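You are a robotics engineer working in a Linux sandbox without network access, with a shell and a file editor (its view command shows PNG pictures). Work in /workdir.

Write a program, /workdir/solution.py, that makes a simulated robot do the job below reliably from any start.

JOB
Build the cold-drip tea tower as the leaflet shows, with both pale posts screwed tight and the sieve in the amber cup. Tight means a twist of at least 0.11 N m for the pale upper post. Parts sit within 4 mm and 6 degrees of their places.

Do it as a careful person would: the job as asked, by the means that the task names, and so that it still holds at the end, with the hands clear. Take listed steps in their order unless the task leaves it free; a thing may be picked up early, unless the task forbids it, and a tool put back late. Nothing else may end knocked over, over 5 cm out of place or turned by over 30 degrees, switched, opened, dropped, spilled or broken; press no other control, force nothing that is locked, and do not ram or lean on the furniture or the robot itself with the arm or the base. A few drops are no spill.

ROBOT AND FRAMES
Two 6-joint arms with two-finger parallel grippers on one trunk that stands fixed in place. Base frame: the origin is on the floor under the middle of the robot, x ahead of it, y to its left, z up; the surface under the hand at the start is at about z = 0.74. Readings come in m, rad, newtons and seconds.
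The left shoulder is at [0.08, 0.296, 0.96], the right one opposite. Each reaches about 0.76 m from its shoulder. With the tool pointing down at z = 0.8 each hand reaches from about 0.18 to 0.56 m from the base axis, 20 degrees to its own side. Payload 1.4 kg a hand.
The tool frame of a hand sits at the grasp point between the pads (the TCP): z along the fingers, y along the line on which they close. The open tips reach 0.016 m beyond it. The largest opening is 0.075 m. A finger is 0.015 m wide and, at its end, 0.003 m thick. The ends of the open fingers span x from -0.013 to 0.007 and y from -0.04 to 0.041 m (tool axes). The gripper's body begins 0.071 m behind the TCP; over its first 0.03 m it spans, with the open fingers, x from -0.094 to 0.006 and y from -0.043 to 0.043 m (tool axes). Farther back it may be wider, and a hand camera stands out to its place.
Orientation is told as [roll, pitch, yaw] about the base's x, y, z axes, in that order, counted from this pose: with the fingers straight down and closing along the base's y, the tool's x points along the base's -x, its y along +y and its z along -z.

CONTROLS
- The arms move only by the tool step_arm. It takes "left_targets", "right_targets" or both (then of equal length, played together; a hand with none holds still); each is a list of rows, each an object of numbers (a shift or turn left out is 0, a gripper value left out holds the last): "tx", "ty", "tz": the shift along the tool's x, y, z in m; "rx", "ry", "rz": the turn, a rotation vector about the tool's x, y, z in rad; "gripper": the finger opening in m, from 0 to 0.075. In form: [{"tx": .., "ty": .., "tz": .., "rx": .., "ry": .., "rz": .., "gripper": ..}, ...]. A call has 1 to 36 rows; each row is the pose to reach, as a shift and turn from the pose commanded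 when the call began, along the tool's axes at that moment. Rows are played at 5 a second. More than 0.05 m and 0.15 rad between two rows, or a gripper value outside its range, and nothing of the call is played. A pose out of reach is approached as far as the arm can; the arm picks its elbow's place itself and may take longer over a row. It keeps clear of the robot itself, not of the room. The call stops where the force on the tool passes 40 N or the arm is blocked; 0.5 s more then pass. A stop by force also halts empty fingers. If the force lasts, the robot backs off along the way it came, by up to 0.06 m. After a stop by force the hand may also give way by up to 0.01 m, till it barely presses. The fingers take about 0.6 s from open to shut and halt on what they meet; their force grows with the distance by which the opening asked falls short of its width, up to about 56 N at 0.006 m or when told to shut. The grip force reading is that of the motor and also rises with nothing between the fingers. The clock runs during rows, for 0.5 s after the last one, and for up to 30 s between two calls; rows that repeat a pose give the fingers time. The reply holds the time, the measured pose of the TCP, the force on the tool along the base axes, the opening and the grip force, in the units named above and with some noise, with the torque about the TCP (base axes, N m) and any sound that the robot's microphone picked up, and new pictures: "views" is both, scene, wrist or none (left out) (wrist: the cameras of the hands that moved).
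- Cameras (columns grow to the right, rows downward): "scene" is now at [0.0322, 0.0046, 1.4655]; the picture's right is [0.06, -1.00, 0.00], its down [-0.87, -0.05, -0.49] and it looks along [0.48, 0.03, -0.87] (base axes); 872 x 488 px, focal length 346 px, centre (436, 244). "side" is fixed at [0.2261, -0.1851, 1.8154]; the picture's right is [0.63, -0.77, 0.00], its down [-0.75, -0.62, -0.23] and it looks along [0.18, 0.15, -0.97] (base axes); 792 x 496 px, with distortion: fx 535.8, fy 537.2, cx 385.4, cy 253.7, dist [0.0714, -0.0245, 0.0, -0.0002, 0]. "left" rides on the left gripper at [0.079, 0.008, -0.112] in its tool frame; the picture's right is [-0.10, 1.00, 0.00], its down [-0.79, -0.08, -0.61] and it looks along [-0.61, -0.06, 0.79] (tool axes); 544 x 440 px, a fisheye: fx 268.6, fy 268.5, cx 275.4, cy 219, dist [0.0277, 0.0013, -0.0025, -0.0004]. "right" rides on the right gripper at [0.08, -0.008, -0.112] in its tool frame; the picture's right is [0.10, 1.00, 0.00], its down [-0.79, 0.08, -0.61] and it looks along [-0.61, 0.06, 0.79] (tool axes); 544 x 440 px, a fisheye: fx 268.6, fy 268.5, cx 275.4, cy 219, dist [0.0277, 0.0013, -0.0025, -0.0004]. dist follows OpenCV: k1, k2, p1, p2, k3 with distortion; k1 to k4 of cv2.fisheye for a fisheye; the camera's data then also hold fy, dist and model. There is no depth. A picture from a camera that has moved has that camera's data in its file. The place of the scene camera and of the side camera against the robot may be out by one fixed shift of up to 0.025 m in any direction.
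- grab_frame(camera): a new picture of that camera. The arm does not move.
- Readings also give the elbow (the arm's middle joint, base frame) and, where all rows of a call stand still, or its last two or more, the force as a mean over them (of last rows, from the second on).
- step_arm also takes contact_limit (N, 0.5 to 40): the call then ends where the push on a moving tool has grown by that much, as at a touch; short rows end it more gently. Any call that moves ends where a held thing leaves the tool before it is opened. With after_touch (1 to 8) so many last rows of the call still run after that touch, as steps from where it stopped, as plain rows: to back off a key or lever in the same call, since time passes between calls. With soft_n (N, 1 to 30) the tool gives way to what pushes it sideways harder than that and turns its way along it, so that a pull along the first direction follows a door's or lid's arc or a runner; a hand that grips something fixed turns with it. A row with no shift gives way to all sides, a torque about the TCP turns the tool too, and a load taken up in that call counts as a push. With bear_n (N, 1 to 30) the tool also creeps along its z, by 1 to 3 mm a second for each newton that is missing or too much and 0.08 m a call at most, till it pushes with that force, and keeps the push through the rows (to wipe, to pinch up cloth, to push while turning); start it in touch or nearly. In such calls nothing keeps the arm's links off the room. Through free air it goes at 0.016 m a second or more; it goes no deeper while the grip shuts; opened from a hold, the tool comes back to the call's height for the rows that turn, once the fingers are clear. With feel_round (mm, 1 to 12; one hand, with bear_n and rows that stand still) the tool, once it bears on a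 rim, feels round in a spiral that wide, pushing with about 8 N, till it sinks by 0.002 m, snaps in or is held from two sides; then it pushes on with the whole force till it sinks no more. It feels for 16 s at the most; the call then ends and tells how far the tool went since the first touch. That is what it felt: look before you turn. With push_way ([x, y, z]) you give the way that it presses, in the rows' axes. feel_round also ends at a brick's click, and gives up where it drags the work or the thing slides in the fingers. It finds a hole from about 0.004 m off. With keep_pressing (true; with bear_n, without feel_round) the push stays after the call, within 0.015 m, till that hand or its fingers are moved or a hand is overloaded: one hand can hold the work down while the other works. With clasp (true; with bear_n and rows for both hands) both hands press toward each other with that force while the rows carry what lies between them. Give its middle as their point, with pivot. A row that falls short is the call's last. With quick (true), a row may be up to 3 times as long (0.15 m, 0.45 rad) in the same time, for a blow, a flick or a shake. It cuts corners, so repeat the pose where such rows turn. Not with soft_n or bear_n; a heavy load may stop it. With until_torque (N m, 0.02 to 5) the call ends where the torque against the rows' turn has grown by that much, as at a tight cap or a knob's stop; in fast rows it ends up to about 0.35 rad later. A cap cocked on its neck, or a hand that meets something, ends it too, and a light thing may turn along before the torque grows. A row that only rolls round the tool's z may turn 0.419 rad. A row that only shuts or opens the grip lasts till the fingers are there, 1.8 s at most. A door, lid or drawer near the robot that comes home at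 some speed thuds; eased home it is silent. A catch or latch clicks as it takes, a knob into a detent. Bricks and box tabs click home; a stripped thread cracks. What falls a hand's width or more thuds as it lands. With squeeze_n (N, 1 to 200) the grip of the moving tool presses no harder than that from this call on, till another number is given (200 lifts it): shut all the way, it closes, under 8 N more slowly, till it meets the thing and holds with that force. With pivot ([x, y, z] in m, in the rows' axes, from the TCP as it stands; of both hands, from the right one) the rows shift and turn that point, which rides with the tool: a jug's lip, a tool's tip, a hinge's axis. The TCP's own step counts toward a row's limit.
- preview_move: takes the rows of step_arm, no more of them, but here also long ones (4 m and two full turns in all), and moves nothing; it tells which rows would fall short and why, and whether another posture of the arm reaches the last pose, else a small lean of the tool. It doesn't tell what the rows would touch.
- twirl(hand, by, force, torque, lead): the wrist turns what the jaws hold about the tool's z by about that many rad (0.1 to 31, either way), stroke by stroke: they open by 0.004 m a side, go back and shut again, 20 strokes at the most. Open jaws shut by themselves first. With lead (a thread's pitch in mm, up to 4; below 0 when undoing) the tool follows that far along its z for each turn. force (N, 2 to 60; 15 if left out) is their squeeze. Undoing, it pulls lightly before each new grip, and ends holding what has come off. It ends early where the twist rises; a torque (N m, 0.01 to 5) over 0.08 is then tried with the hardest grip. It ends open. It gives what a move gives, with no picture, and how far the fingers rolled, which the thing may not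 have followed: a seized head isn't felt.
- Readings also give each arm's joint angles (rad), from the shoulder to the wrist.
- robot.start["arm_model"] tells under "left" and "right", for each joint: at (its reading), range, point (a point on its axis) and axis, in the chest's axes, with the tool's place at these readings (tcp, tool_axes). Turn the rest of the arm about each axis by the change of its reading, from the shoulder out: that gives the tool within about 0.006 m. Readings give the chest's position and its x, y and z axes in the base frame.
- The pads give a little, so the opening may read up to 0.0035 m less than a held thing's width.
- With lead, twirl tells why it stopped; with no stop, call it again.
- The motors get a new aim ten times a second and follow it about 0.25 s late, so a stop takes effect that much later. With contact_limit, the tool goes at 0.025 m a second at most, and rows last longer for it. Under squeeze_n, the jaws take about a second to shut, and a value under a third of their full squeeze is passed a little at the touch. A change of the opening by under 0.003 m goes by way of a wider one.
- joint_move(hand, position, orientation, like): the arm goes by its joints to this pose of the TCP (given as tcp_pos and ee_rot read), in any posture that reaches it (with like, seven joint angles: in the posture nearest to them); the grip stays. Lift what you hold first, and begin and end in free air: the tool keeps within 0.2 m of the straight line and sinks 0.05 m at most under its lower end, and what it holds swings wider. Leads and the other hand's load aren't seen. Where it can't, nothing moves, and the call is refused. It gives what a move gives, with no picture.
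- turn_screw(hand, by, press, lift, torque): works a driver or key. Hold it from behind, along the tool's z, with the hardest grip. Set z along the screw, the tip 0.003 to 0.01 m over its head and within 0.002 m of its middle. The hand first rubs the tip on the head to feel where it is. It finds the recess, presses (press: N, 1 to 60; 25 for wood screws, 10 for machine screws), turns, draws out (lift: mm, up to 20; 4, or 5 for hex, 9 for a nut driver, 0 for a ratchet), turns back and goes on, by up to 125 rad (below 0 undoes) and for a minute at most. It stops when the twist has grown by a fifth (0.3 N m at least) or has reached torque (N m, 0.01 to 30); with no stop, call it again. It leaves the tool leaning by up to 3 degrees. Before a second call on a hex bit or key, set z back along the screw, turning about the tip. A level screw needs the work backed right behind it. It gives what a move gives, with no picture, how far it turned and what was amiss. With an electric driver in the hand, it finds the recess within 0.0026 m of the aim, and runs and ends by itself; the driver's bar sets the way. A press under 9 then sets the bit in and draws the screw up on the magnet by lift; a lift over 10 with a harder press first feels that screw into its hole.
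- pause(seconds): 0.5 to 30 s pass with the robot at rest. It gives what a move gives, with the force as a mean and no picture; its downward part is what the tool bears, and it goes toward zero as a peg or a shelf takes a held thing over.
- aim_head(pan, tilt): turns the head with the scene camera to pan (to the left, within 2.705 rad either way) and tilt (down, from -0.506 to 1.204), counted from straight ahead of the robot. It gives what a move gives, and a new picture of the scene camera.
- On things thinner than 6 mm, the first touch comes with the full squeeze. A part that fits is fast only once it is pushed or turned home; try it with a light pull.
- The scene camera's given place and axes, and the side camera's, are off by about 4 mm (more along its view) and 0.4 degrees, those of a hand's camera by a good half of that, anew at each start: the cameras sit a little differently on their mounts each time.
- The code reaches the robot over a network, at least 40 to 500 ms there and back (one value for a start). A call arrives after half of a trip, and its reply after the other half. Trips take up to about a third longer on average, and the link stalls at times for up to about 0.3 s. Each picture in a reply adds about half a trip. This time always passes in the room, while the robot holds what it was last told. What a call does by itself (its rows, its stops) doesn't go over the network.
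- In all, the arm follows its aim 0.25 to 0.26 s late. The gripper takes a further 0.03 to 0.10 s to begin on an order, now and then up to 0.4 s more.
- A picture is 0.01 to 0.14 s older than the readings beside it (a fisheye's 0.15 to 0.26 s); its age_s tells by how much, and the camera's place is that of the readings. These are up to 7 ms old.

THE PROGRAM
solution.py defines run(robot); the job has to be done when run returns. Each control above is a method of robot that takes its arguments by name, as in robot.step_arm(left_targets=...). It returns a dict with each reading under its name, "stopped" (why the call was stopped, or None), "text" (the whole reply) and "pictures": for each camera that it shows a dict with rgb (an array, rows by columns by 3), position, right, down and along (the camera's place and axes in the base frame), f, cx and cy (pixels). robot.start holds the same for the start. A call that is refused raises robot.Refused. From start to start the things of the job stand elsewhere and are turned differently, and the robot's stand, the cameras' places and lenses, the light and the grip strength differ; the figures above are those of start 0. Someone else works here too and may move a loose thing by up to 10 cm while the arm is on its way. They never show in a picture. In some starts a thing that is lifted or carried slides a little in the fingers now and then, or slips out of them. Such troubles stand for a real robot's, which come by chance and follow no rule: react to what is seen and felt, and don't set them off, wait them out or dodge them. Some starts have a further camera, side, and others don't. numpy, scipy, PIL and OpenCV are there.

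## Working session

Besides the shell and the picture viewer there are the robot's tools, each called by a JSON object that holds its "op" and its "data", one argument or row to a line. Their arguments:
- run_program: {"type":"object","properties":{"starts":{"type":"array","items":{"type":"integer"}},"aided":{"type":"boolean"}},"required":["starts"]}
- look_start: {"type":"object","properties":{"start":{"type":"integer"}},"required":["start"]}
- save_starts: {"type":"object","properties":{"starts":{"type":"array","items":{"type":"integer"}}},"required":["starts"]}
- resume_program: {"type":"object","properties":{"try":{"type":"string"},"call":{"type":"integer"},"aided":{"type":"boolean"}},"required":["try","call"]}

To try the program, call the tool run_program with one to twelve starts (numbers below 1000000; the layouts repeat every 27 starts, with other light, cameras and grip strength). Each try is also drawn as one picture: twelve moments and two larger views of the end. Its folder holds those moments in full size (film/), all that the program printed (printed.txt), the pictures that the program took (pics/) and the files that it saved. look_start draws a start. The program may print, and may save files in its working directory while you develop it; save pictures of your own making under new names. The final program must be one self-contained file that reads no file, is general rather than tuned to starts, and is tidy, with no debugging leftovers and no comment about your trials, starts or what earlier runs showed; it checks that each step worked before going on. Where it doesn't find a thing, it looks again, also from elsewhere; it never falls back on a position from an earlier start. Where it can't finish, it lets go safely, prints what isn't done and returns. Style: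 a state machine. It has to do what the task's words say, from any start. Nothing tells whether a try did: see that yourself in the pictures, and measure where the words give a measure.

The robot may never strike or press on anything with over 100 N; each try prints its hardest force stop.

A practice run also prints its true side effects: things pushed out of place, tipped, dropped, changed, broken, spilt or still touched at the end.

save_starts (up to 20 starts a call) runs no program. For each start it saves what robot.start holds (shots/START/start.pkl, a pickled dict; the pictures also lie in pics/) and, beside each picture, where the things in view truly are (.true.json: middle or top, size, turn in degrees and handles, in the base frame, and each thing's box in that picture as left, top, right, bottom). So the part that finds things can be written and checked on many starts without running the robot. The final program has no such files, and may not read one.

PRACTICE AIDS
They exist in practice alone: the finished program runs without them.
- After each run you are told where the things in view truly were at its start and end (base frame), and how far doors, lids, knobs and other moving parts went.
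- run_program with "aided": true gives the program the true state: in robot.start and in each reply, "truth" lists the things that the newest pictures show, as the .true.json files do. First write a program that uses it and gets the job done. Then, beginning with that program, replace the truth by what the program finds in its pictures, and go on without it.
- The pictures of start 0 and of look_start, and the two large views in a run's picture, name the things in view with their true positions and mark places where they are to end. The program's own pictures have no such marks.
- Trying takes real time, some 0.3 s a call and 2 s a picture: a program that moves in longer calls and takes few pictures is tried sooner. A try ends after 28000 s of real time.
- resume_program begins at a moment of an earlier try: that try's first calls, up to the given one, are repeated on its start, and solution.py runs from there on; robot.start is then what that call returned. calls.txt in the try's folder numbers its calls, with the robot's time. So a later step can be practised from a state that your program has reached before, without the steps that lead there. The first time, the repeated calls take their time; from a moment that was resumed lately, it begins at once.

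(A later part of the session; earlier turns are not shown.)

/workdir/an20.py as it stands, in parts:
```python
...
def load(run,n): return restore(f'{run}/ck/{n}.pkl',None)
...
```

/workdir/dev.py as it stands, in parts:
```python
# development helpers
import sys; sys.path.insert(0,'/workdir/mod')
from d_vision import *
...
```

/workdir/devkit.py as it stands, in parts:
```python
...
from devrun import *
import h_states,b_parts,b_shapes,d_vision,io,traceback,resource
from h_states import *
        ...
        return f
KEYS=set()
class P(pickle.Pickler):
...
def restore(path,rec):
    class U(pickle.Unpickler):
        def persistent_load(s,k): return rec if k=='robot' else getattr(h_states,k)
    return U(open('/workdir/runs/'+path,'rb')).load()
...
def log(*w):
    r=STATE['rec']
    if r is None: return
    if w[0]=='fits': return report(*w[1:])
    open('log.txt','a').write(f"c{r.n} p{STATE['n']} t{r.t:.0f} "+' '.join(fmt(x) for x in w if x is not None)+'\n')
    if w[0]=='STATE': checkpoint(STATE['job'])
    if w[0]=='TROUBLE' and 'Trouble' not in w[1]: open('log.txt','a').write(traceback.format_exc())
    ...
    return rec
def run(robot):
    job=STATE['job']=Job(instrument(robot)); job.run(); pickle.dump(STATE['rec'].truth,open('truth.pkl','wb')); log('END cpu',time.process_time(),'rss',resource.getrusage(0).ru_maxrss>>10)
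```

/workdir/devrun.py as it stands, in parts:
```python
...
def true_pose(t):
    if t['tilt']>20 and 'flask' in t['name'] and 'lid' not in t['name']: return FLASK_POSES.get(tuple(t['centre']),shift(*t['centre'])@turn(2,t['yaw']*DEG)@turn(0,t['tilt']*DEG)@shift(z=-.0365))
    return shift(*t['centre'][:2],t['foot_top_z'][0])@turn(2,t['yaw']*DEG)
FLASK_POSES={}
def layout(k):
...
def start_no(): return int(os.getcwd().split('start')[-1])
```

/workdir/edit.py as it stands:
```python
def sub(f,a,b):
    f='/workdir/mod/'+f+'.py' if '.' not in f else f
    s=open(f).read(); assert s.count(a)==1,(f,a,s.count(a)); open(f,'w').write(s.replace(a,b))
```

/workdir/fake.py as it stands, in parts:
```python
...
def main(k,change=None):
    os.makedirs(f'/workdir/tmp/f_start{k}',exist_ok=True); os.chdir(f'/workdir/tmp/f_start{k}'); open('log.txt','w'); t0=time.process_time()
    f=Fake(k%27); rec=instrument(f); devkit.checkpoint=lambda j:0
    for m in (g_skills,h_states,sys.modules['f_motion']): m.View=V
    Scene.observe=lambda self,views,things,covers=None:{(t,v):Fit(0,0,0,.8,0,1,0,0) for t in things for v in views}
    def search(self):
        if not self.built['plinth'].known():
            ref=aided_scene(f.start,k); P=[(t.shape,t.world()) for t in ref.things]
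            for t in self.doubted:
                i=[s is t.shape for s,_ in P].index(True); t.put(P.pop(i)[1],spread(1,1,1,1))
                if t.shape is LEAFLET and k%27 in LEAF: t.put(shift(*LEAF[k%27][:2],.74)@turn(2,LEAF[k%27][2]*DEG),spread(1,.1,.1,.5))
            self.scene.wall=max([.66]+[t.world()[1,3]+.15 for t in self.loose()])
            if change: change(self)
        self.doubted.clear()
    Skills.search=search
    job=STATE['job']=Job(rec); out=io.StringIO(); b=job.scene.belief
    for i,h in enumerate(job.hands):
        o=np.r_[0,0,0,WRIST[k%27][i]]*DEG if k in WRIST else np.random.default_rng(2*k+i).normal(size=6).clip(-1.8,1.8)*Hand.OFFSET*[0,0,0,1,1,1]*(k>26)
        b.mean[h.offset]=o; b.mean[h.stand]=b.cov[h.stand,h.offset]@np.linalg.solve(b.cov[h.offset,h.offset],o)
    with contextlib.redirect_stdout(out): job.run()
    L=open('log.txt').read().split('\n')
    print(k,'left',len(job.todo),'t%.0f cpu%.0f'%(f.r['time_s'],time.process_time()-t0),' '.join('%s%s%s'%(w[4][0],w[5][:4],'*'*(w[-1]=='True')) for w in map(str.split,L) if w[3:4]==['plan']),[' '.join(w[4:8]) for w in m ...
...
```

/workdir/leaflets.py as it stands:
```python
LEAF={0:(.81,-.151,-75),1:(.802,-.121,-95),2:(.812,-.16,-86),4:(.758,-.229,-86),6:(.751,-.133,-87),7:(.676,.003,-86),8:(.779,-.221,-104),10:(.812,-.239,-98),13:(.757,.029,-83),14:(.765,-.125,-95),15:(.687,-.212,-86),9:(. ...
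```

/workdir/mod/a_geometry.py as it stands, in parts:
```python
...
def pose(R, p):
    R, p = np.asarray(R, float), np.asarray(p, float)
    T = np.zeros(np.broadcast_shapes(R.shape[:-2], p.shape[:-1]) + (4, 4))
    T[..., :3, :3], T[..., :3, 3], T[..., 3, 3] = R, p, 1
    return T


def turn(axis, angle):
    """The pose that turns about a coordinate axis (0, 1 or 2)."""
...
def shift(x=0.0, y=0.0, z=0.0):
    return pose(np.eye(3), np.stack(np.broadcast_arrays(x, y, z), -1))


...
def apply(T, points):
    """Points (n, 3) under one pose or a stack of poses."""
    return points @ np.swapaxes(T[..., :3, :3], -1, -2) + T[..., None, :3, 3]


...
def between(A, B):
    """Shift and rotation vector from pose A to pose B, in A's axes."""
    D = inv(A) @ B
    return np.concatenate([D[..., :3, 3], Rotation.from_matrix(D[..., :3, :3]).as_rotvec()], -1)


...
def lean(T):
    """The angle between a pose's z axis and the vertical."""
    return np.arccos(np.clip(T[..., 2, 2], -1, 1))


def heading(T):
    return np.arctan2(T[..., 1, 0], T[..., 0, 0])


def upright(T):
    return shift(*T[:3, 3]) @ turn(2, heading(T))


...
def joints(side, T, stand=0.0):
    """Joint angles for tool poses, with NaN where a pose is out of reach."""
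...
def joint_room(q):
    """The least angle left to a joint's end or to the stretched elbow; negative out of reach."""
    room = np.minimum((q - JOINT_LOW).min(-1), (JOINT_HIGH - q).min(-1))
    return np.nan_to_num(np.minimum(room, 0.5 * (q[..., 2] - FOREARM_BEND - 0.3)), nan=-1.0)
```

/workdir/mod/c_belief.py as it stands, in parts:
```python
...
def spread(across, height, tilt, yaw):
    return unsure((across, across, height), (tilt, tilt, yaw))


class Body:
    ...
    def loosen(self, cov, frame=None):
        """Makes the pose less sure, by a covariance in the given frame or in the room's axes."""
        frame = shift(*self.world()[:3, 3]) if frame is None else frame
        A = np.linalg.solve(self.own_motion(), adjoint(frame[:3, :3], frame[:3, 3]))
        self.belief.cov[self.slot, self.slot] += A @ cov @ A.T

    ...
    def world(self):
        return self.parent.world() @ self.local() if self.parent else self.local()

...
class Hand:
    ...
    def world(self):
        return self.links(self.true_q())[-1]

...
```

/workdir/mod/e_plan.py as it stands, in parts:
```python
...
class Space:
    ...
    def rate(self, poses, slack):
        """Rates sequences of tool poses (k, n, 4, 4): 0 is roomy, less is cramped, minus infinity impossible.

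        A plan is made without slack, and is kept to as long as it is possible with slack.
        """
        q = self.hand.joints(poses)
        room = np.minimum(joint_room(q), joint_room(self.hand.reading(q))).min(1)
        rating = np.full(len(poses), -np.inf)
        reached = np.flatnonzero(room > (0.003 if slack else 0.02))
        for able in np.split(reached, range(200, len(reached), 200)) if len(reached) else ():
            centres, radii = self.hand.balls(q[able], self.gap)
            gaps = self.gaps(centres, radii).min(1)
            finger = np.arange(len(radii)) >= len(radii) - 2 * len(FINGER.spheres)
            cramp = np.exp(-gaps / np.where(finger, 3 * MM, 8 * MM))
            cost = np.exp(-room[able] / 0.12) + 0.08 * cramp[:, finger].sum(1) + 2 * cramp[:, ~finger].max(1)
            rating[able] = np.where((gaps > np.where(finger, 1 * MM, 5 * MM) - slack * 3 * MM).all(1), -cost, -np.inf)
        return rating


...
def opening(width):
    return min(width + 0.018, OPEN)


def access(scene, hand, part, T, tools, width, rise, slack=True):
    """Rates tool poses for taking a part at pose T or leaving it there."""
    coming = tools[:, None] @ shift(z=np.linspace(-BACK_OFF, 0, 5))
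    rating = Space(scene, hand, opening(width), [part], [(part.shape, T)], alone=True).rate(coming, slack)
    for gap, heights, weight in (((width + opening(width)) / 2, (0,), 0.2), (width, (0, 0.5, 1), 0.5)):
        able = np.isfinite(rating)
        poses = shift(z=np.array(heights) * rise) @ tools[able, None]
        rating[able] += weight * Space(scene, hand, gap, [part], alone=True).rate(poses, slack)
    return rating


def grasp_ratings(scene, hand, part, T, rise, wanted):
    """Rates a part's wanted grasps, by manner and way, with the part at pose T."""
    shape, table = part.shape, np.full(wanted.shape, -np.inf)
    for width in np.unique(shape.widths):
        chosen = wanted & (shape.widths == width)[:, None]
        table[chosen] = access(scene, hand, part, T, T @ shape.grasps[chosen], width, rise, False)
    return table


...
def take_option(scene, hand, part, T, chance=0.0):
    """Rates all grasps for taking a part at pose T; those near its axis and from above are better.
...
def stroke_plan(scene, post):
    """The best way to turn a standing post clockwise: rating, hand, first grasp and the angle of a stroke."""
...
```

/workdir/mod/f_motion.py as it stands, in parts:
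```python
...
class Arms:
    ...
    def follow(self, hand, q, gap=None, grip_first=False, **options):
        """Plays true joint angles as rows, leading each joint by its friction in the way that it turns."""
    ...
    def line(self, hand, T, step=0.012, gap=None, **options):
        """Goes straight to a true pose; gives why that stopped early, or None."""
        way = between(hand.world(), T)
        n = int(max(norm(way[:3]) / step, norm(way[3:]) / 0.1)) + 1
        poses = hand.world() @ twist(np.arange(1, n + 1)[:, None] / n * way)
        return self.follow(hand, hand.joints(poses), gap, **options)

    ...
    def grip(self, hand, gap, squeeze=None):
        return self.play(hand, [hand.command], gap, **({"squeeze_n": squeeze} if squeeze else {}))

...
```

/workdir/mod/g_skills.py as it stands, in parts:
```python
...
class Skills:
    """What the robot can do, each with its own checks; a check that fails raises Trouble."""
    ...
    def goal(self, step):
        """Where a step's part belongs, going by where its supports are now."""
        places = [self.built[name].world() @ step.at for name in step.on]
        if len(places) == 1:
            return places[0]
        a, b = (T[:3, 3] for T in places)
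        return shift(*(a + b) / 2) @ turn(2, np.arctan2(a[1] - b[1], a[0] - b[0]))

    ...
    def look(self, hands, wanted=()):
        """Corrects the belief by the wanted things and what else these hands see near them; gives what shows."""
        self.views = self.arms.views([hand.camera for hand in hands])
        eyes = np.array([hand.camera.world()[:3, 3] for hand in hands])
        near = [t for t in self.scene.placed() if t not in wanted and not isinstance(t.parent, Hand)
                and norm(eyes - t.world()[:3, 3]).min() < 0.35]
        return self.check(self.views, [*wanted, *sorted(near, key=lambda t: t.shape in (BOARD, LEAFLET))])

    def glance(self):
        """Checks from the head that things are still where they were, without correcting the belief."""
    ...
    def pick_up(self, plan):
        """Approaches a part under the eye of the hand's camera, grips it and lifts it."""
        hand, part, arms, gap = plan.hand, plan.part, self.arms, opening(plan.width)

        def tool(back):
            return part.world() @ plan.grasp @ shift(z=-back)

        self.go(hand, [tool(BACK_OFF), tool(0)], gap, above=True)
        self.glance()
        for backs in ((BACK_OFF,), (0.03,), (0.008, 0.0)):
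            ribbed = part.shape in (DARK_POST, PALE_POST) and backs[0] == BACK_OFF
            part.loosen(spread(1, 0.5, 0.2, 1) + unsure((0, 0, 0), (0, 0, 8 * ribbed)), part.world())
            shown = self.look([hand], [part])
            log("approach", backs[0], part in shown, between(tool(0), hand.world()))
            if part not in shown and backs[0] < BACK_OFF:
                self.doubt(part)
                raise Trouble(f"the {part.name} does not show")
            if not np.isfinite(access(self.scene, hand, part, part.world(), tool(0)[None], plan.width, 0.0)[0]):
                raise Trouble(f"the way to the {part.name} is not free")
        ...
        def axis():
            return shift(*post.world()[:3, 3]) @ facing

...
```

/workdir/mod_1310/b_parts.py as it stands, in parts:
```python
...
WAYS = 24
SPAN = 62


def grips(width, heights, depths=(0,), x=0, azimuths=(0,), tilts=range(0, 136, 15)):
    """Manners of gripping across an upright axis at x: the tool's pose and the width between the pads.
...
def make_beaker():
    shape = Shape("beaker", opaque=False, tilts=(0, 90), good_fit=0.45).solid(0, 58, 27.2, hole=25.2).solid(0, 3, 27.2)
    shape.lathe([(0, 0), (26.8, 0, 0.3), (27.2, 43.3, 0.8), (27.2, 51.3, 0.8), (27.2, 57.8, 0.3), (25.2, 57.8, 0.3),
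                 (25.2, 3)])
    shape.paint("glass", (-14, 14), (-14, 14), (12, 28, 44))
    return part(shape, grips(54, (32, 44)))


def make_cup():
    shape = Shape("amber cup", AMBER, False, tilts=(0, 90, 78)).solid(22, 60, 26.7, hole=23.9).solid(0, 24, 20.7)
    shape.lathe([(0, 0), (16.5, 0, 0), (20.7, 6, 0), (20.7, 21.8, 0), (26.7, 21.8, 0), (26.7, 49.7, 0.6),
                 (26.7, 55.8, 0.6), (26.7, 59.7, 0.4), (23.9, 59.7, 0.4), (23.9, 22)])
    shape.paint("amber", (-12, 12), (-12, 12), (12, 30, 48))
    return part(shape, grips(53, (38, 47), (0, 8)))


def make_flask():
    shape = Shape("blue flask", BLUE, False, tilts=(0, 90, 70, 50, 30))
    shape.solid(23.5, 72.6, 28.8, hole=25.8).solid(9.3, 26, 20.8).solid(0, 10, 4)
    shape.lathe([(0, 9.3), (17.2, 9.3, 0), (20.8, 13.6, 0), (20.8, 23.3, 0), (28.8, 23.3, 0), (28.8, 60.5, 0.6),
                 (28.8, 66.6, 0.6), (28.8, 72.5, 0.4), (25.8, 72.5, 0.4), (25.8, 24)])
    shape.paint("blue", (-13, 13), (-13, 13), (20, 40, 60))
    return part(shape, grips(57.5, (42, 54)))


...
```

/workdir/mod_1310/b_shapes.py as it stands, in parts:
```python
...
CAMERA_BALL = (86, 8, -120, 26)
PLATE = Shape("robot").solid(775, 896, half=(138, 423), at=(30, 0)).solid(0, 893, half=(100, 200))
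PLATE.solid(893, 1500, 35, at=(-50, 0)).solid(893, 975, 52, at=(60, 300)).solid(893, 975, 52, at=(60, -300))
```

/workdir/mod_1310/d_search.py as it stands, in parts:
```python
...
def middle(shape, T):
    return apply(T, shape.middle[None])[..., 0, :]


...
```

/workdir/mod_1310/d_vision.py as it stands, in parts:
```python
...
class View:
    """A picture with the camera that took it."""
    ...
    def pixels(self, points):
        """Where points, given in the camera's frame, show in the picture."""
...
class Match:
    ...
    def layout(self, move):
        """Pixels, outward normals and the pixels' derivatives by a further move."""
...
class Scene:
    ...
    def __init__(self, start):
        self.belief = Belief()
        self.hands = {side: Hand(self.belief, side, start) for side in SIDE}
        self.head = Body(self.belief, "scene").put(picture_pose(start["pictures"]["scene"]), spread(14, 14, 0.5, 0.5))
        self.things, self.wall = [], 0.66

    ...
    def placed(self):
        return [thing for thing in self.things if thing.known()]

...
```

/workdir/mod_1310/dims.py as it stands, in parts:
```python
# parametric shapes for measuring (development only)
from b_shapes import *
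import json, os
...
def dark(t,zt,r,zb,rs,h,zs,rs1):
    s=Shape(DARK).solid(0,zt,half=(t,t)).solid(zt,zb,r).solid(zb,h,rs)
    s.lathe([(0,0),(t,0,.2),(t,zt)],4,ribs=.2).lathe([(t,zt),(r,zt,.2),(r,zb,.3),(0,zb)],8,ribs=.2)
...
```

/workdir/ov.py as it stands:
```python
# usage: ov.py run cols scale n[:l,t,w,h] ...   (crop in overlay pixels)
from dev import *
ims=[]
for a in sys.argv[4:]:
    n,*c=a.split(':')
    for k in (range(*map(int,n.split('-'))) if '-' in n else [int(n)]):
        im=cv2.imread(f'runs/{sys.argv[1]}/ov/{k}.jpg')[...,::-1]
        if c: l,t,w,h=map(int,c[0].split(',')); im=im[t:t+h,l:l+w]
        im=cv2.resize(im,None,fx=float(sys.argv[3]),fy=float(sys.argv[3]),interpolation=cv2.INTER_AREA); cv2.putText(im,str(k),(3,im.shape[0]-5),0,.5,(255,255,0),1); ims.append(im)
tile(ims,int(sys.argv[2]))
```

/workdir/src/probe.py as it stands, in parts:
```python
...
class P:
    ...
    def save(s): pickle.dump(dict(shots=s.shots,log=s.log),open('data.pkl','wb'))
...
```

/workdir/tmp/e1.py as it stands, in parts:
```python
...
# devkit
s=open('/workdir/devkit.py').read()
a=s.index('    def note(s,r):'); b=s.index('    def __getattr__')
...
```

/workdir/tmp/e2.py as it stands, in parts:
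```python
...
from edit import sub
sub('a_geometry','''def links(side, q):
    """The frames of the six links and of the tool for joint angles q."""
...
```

View /workdir/tmp/m.png

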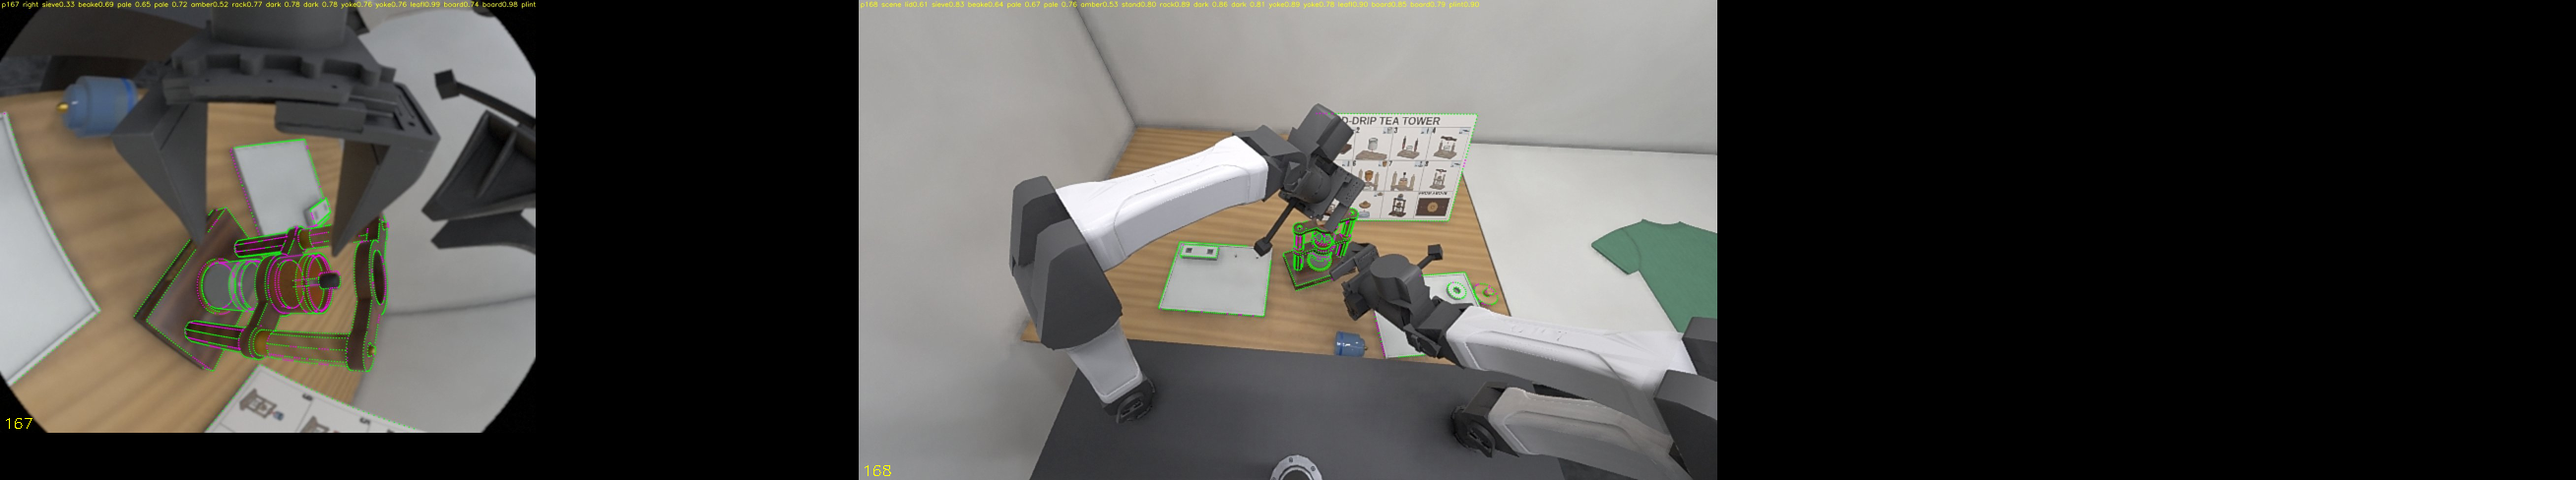

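```bash
cd /workdir; mkdir -p tmp/old && cp devkit.py devrun.py tmp/old/ && sed 's#/workdir/mod#/workdir/mod_1310#' dev.py > tmp/old/dev.py && cd tmp/old && cat > t.py <<'EOF'
from devkit import *
job=restore('024_start69/ck/640.pkl',None); sc=job.scene
fl=[t for t in sc.placed() if t.shape is FLASK][0]; T=fl.world(); print(T[:3,3],T[:3,2]); step=job.todo[0]; goal=job.goal(step)
for h in job.hands:
    o=take_option(sc,h,fl,T); ok=np.argwhere(np.isfinite(o.ratings)); print(h.side,len(ok))
    leave=grasp_ratings(sc,h,fl,goal,.043,np.ones(o.ratings.shape,bool))
    for m,w in ok:
        G=T@FLASK.grasps[m,w]; print('  ',m,w,'%.1f'%o.ratings[m,w],'part tilt %.0f'%(lean(FLASK.grasps[m,w]@pose(DOWN,np.zeros(3)))/DEG),'tool z',G[:3,2],'tool x',G[:3,0],'leave %.1f'%leave[m].max())
    print(' leave ok',[(m,round(leave[m].max(),1)) for m in range(len(leave)) if np.isfinite(leave[m].max())])
EOF
python3 t.py | cut -c1-300 | head -40; cat /workdir/tmp/a22.txt | tail -n +6
```

```text
[ 0.21 -0.15  0.77] [0.04 1.   0.01]
left 0
 leave ok [(3, np.float64(-0.5)), (5, np.float64(-0.4)), (6, np.float64(-0.8)), (7, np.float64(-0.3)), (8, np.float64(-0.6)), (9, np.float64(-0.3)), (11, np.float64(-0.4)), (22, np.float64(-0.4)), (24, np.float64(-0.2)), (25, np.float64(-0.9)), (26, np.float64(-0.2)), (27, np.float64(-0.5)), (28, np
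right 0
 leave ok [(3, np.float64(-0.5)), (4, np.float64(-1.1)), (5, np.float64(-0.4)), (6, np.float64(-0.6)), (7, np.float64(-0.3)), (9, np.float64(-0.3)), (11, np.float64(-0.4)), (22, np.float64(-0.3)), (24, np.float64(-0.2)), (25, np.float64(-0.6)), (26, np.float64(-0.2)), (27, np.float64(-0.7)), (28, np
```

```bash
cd /workdir; ls runs/024_start69/film | head -20; python3 -c "
from PIL import Image
im=Image.open('runs/024_start69/film.png'); print(im.size)"; cat tmp/a22.txt | tail -n +6; ps aux | grep an22 | head -2
```

```text
00_0s.png
01_147s.png
02_309s.png
03_643s.png
04_906s.png
05_1117s.png
06_1229s.png
07_1270s.png
08_1312s.png
09_1359s.png
10_1396s.png
11_1438s.png
(1280, 1000)
 7  pl72 bo83 bo63 le78 yo69 yo66 da63 da77 ra 0 st 0 bl?63 am65 pa74 pa73 be71 si75 li?54 t26 err [0.3 2.6] -0.7 sig [3.2 3. ] 0.3
agent     2850  0.0  0.0   4320  2688 ?        S    13:53   0:00 grep an22
```

View /workdir/runs/024_start69/film.png

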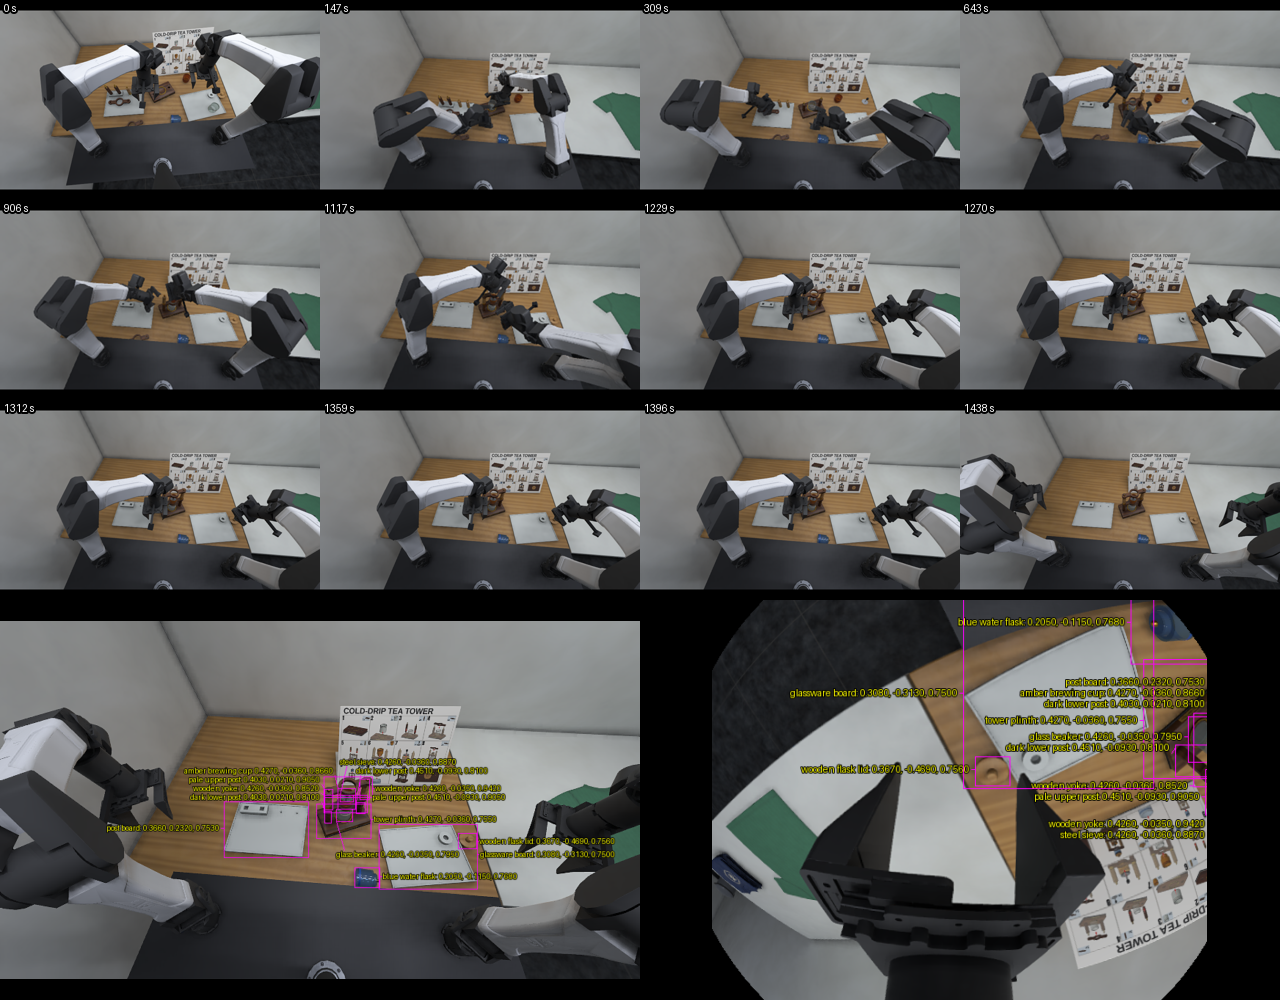

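```bash
cd /workdir; ls runs/024_start69/pics | sed -n '1,6p;330,345p' | tr '\n' ' '; cat runs/024_start69/pics/$(ls runs/024_start69/pics | grep json | tail -1) | head -c 600; python3 ov.py 024_start69 3 0.5 3 4 5 >/dev/null; python3 - <<'EOF'
import cv2,numpy as np
ims=[cv2.imread(f'/workdir/runs/024_start69/ov/{n}.jpg') for n in (5,6,171,172)]
ims=[cv2.resize(i,(int(i.shape[1]*440/i.shape[0]),440)) for i in ims]
print([i.shape for i in ims]); cv2.imwrite('/workdir/tmp/m.png',np.hstack([i for i in ims if i.shape[1]<600]))
EOF
```

```text
000_left.json 000_left.png 000_right.json 000_right.png 000_scene.json 000_scene.png 659_left.png 660_right.json 660_right.png 662_scene.json 662_scene.png 665_scene.json 665_scene.png 666_left.json 666_left.png 667_right.json 667_right.png 669_scene.json 669_scene.png 672_scene.json 672_scene.png 673_left.json {"position": [0.0377, 0.0066, 1.4708], "right": [0.0785, -0.9969, 0.0], "down": [-0.8383, -0.066, -0.5412], "along": [0.5395, 0.0425, -0.8409], "f": 300.5, "cx": 436.0, "cy": 244.0, "age_s": 0.022}[(440, 786, 3), (440, 544, 3), (440, 786, 3), (440, 544, 3)]
```

View /workdir/tmp/m.png

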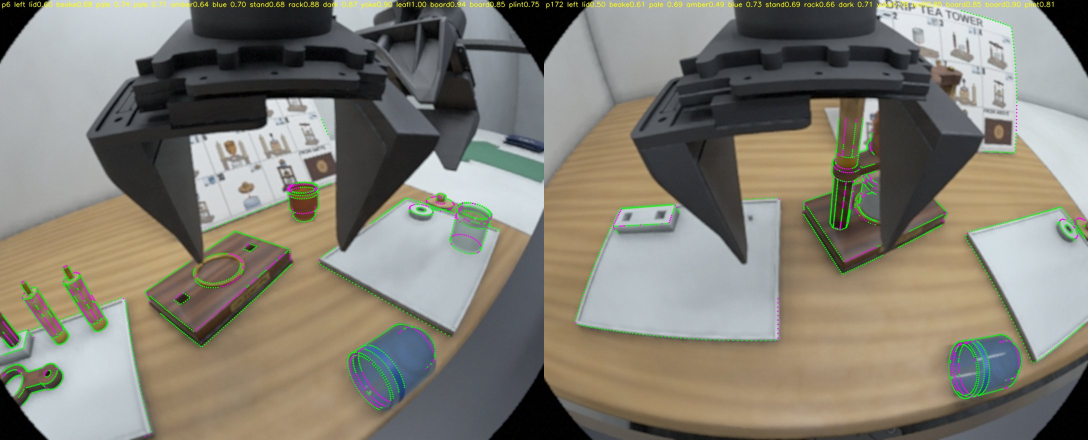

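```bash
cd /workdir/tmp/old; ls ../../runs/024_start69/pics | grep png | sed -n '1,14p' | tr '\n' ' '; ls ../../runs/024_start69/pics | grep -E "^(63[5-9]|64[0-8]).*png" | tr '\n' ' '; ls ../../runs/024_start69/ck | sort -n | head -5 | tr '\n' ' '; cat > t2.py <<'EOF'
from devkit import *
import glob
def view(run,n,cam,body):
    f=f'/workdir/runs/{run}/pics/{n:03d}_{cam}'; p=json.load(open(f+'.json')); p['rgb']=np.array(Image.open(f+'.png').convert('RGB')); return View(p,body)
out=[]
for ck,names in ((int(sys.argv[1]),sys.argv[2].split(',')),(int(sys.argv[3]),sys.argv[4].split(','))):
    job=restore(f'024_start69/ck/{ck}.pkl',None); sc=job.scene
    for nm in names:
        n,cam=nm.split('_'); body=sc.head if cam=='scene' else sc.hands[cam].camera; v=view('024_start69',int(n),cam,body)
        im=(255*(v.rgb/255.)**.6).astype(np.uint8).copy(); print(nm,body.world()[:3,3])
        for (x,z),c in (((.168,.896),(255,0,0)),((.15,.893),(0,255,0)),((.15,.87),(0,0,255)),((.165,.74),(255,255,0))):
            P=np.c_[np.full(60,x),np.linspace(-.42,.42,60),np.full(60,z)]; px=v.pixels(apply(inv(body.world()),P))
            for p in px:
                if abs(p).max()<2000: cv2.circle(im,tuple(np.round(p).astype(int).tolist()),1,c,-1)
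        out.append(im[-440:,:])
Image.fromarray(np.hstack(out)).save('/workdir/tmp/m.png')
EOF
```

```text
000_left.png 000_right.png 000_scene.png 000_side.png 001_scene.png 006_scene.png 007_left.png 008_right.png 013_scene.png 014_left.png 015_right.png 019_scene.png 020_left.png 021_right.png 0.pkl 3.pkl 18.pkl 20.pkl 37.pkl 
```

```bash
cd /workdir/tmp/old; ls ../../runs/024_start69/pics | grep png | tail -60 | head -24 | tr '\n' ' '; python3 t2.py 18 019_scene,020_left 661 659_left,660_right
```

```text
653_left.png 654_right.png 659_left.png 660_right.png 662_scene.png 665_scene.png 666_left.png 667_right.png 669_scene.png 672_scene.png 673_left.png 674_right.png 678_scene.png 679_left.png 680_right.png 682_scene.png 685_scene.png 686_left.png 687_right.png 689_scene.png 692_scene.png 693_left.png 694_right.png 696_scene.png 019_scene [0.03 0.01 1.47]
020_left [0.15 0.02 0.97]
659_left [0.19 0.07 1.02]
660_right [ 0.23 -0.48  0.98]
```

View /workdir/tmp/m.png

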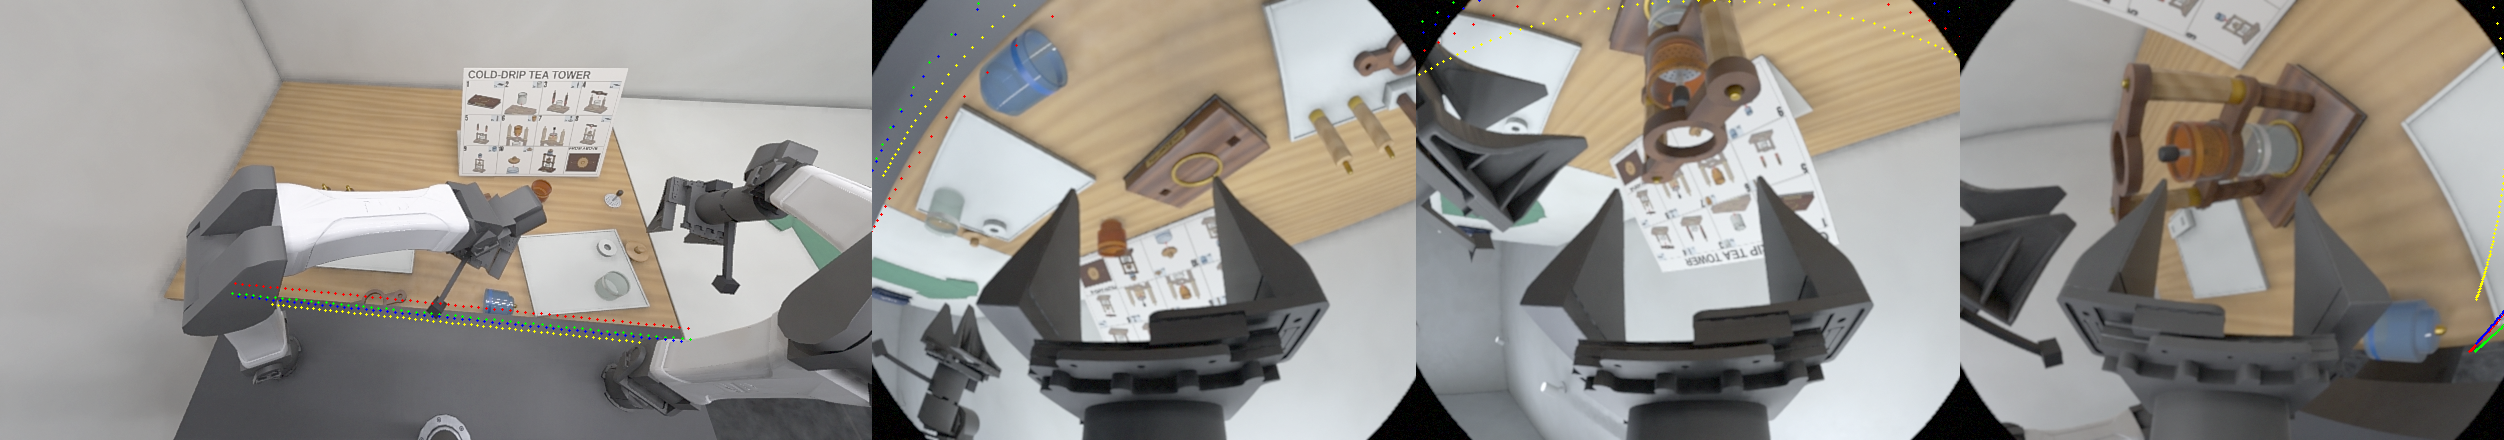

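```bash
cd /workdir/tmp/old; cat > t3.py <<'EOF'
from devkit import *
job=restore('024_start64/ck/'+sorted(os.listdir('/workdir/runs/024_start64/ck'),key=lambda f:int(f[:-4]))[20],None)
fl=[t for t in job.scene.placed() if t.shape is FLASK][0]; T=fl.world(); print(middle(FLASK,T),T[:3,2],np.arctan2(T[1,2],T[0,2])/DEG,lean(T)/DEG)
for k in (0,7,10,14,15,24): print(k,[(t['centre'],t['yaw'],t['tilt']) for t in layout(k) if 'water flask' in t['name']])
EOF
python3 t3.py; cat /workdir/tmp/a22.txt | tail -n +7
```

```text
[ 0.57 -0.15  0.77] [0.37 0.67 0.65] 61.192980420075166 49.56607979958939
0 [([0.433, -0.284, 0.776], 86.0, 90)]
7 [([0.454, -0.313, 0.768], -4.0, 90)]
10 [([0.575, -0.144, 0.771], -26.0, 50)]
14 [([0.402, -0.42, 0.769], 1.0, 90)]
15 [([0.205, -0.115, 0.768], 86.0, 90)]
24 [([0.521, -0.436, 0.768], 104.0, 90)]
 8  pl74 bo80 bo78 le78 yo78 yo78 da68 da65 ra 0 st 0 bl62 am64 pa71 pa73 be?59 si83 li?58 t31 err [6.9 0.4] 0.4 sig [3.1 3.7] 0.4
10  pl73 bo84 bo76 le80 yo81 yo78 da69 da67 ra 0 st 0 bl?51 am65 pa74 pa67 be72 si71 li63 t21 err [ 5.5 -0.9] -0.1 sig [3.1 3.8] 0.4
```

```bash
cd /workdir; cat > tmp/e3.py <<'EOF'
import sys,re; sys.path.insert(0,'/workdir')
from edit import sub
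sub('b_shapes','half=(138, 423), at=(30, 0))','half=(133, 423), at=(30, 0))')
sub('a_geometry','FOREARM_BEND - 0.3)','FOREARM_BEND - 0.2)')
sub('b_parts','grips(54, (32, 44)))','grips(54, (32, 44)) + grips(54, (44, 50), (8,), tilts=STRETCHED))')
sub('b_parts','grips(53, (38, 47), (0, 8)))','grips(53, (38, 47)) + grips(53, (44, 52), (8,), tilts=STRETCHED))')
sub('b_parts','grips(57.5, (42, 54)))','grips(57.5, (42, 54)) + grips(57.5, (52, 64), (8,), tilts=STRETCHED))')
sub('b_parts','SPAN = 62\n','SPAN = 62\nSTRETCHED = (45, 52, 57, 61, 64, 70)\n')
sub('/workdir/devrun.py',"return FLASK_POSES.get(tuple(t['centre']),shift(*t['centre'])@turn(2,t['yaw']*DEG)@turn(0,t['tilt']*DEG)@shift(z=-.0365))","return shift(*t['centre'])@turn(2,FLASK_POSES.get(tuple(t['centre']),t['yaw'])*DEG)@turn(1,t['tilt']*DEG)@shift(z=-.0365)")
sub('/workdir/devrun.py',"FLASK_POSES={}","FLASK_POSES={(.575,-.144,.771):61}")
EOF
python3 tmp/e3.py; python3 fake.py 15 23 10 0 7 14 24 | cut -c1-330;  cat /workdir/tmp/a22.txt | tail -n +9
```

```text
15 left 0 t893 cpu20 r-0.4 l-0.4 l-0.4 l-0.4 l-0.4 l-0.4 r-0.6 r-0.4 l-2.6* l-0.5 l-1.9 r-0.5 ['right 0.486 90 45', 'left 0.501 90 45'] []
23 left 0 t837 cpu17 r-0.3 l-0.4 l-0.4 l-0.4 l-0.4 l-0.4 l-2.0 r-0.4 l-0.5 r-0.5 r-0.4 ['right 0.515 135 60', 'left 0.504 90 45'] []
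10 left 0 t869 cpu17 r-0.4 l-0.4 l-0.5 l-0.5 l-0.4 l-0.8 r-0.6 r-0.4 l-1.2 r-1.0 r-0.7 ['left 0.5 90 60', 'right 0.478 90 60'] []
0 left 0 t890 cpu14 r-0.4 l-0.4 l-0.5 l-0.7 l-0.4 l-0.5 l-0.6 r-0.6 l-1.9 r-0.5 l-0.6 ['left 0.506 90 60', 'right 0.386 90 75'] []
7 left 0 t821 cpu16 l-0.4 l-0.5 l-0.5 l-0.4 l-0.4 l-0.4 l-1 l-0.4 l-0.6 r-0.9 l-0.7 ['left 0.837 180 0', 'left 0.843 180 0'] []
14 left 0 t836 cpu15 l-0.3 l-0.4 l-0.4 l-0.4 l-0.4 l-0.4 r-0.6 r-0.4 l-0.8 r-0.7 r-0.5 ['left 0.504 90 45', 'left 0.88 225 0'] []
24 left 0 t870 cpu19 l-0.3 l-0.4 l-0.4 l-0.4 l-0.4 l-0.4 r-0.6 r-0.4 l-0.7 r-0.8 l-0.5 ['left 0.478 90 45', 'left 0.503 90 45'] []
13  pl77 bo89 bo74 le81 yo81 yo81 da66 da65 ra 0 st 0 bl66 am65 pa72 pa72 be70 si83 li68 t23 err [2.2 3. ] -0.3 sig [3.2 3.5] 0.4
14  pl74 bo77 bo72 le77 yo75 yo68 da65 da80 ra 0 st 0 bl?66 am?62 pa75 pa72 be75 si81 !!li?45 t32 err [ 2.6 -2.8] 0.1 sig [3.1 3.2] 0.4
15  pl80 bo86 bo80 le83 yo84 yo76 da70 da68 ra 0 st 0 bl?57 am68 pa71 pa74 be?59 si82 li?62 t29 err [2.1 0.1] 0.0 sig [3.  3.4] 0.4
20  pl76 bo77 bo69 le80 yo79 yo79 da69 da67 ra 0 st 0 bl67 am68 pa73 pa73 be67 si80 li63 t21 err [ 3.7 -0. ] 0.4 sig [3.1 3.8] 0.4
```

```bash
cd /workdir; cat > tmp/e4.py <<'EOF'
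import sys,re; sys.path.insert(0,'/workdir')
from edit import sub
sub('e_plan','''        A plan is made without slack, and is kept to as long as it is possible with slack.''','''        slack, from 0 to 1, cuts the margins: a plan is made with little, and is kept to as long as it works with all.''')
sub('e_plan','room > (0.003 if slack else 0.02))','room > 0.02 - 0.017 * slack)')
sub('e_plan','rise, slack=True):','rise, slack=1.0):')
sub('e_plan','width, rise, False)','width, rise, scene.slack)')
sub('d_vision','self.things, self.wall = [], 0.66','self.things, self.wall, self.slack = [], 0.66, 0.0')
sub('h_states','''        self.glance()
        goal, rise''','''        self.glance()
        scene.slack = min(0.2 * self.failures, 0.7)
        goal, rise''')
s=open('/workdir/devkit.py').read()
s=s.replace("def run(robot):\n","""def backturn(self,post,dark):
    _tighten(self,post,dark); arms=self.arms
    for limit in (.12,.17,.23,.3):
        rating,hand,grasp,angle=stroke_plan(self.scene,post); gap=opening(.021); axis=upright(post.world()); A=45*DEG
        sweep=axis@turn(2,-np.linspace(A,0,16))@grasp
        self.go(hand,[sweep[0]@shift(z=-BACK_OFF),*sweep[::3]],gap); self.look([hand],[dark,post]); y0=between(dark.world(),post.world())
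        sweep=shift(*(post.world()-axis)[:3,3])@sweep; arms.line(hand,sweep[0])
        stopped=arms.follow(hand,hand.joints(sweep[1:]),0,True,until_torque=limit,squeeze_n=25)
        log('BACK',limit,lean(grasp@pose(DOWN,np.zeros(3)))/DEG,'turned',heading(hand.world()@inv(sweep[0]))/DEG,arms.reply[hand.side+'_ft_torque'][2],stopped and stopped[:60])
        arms.grip(hand,gap); arms.line(hand,hand.world()@shift(z=-BACK_OFF)); post.loosen(spread(.5,.5,.5,8)); self.look([hand],[dark,post]); log('BACK yaw',y0,between(dark.world(),post.world()))
        if not stopped: break
    _tighten(self,post,dark)
_tighten=Skills.tighten
def run(robot):
    if start_no() in BACKTURN: Skills.tighten=backturn
""").replace("KEYS=set()","KEYS=set(); BACKTURN=(56,)")
open('/workdir/devkit.py','w').write(s)
EOF
python3 tmp/e4.py; python3 fake.py 56 30 | cut -c1-250; grep BACK tmp/f_start56/log.txt | head -3
```

```text
56 left 0 t839 cpu18 l-0.4 l-0.4 l-0.4 l-0.4 l-0.4 l-0.4 r-0.7 r-1.0 l-0.5 l-0.4 l-0.4 ['left 0.477 90 45', 'left 0.503 90 45'] []
30 left 0 t831 cpu17 r-0.4 l-0.4 l-0.4 l-0.4 l-0.4 l-0.4 r-0.6 r-0.4 l-0.5 r-0.4 l-0.5 ['left 0.502 90 45', 'right 0.715 135 30'] []
```

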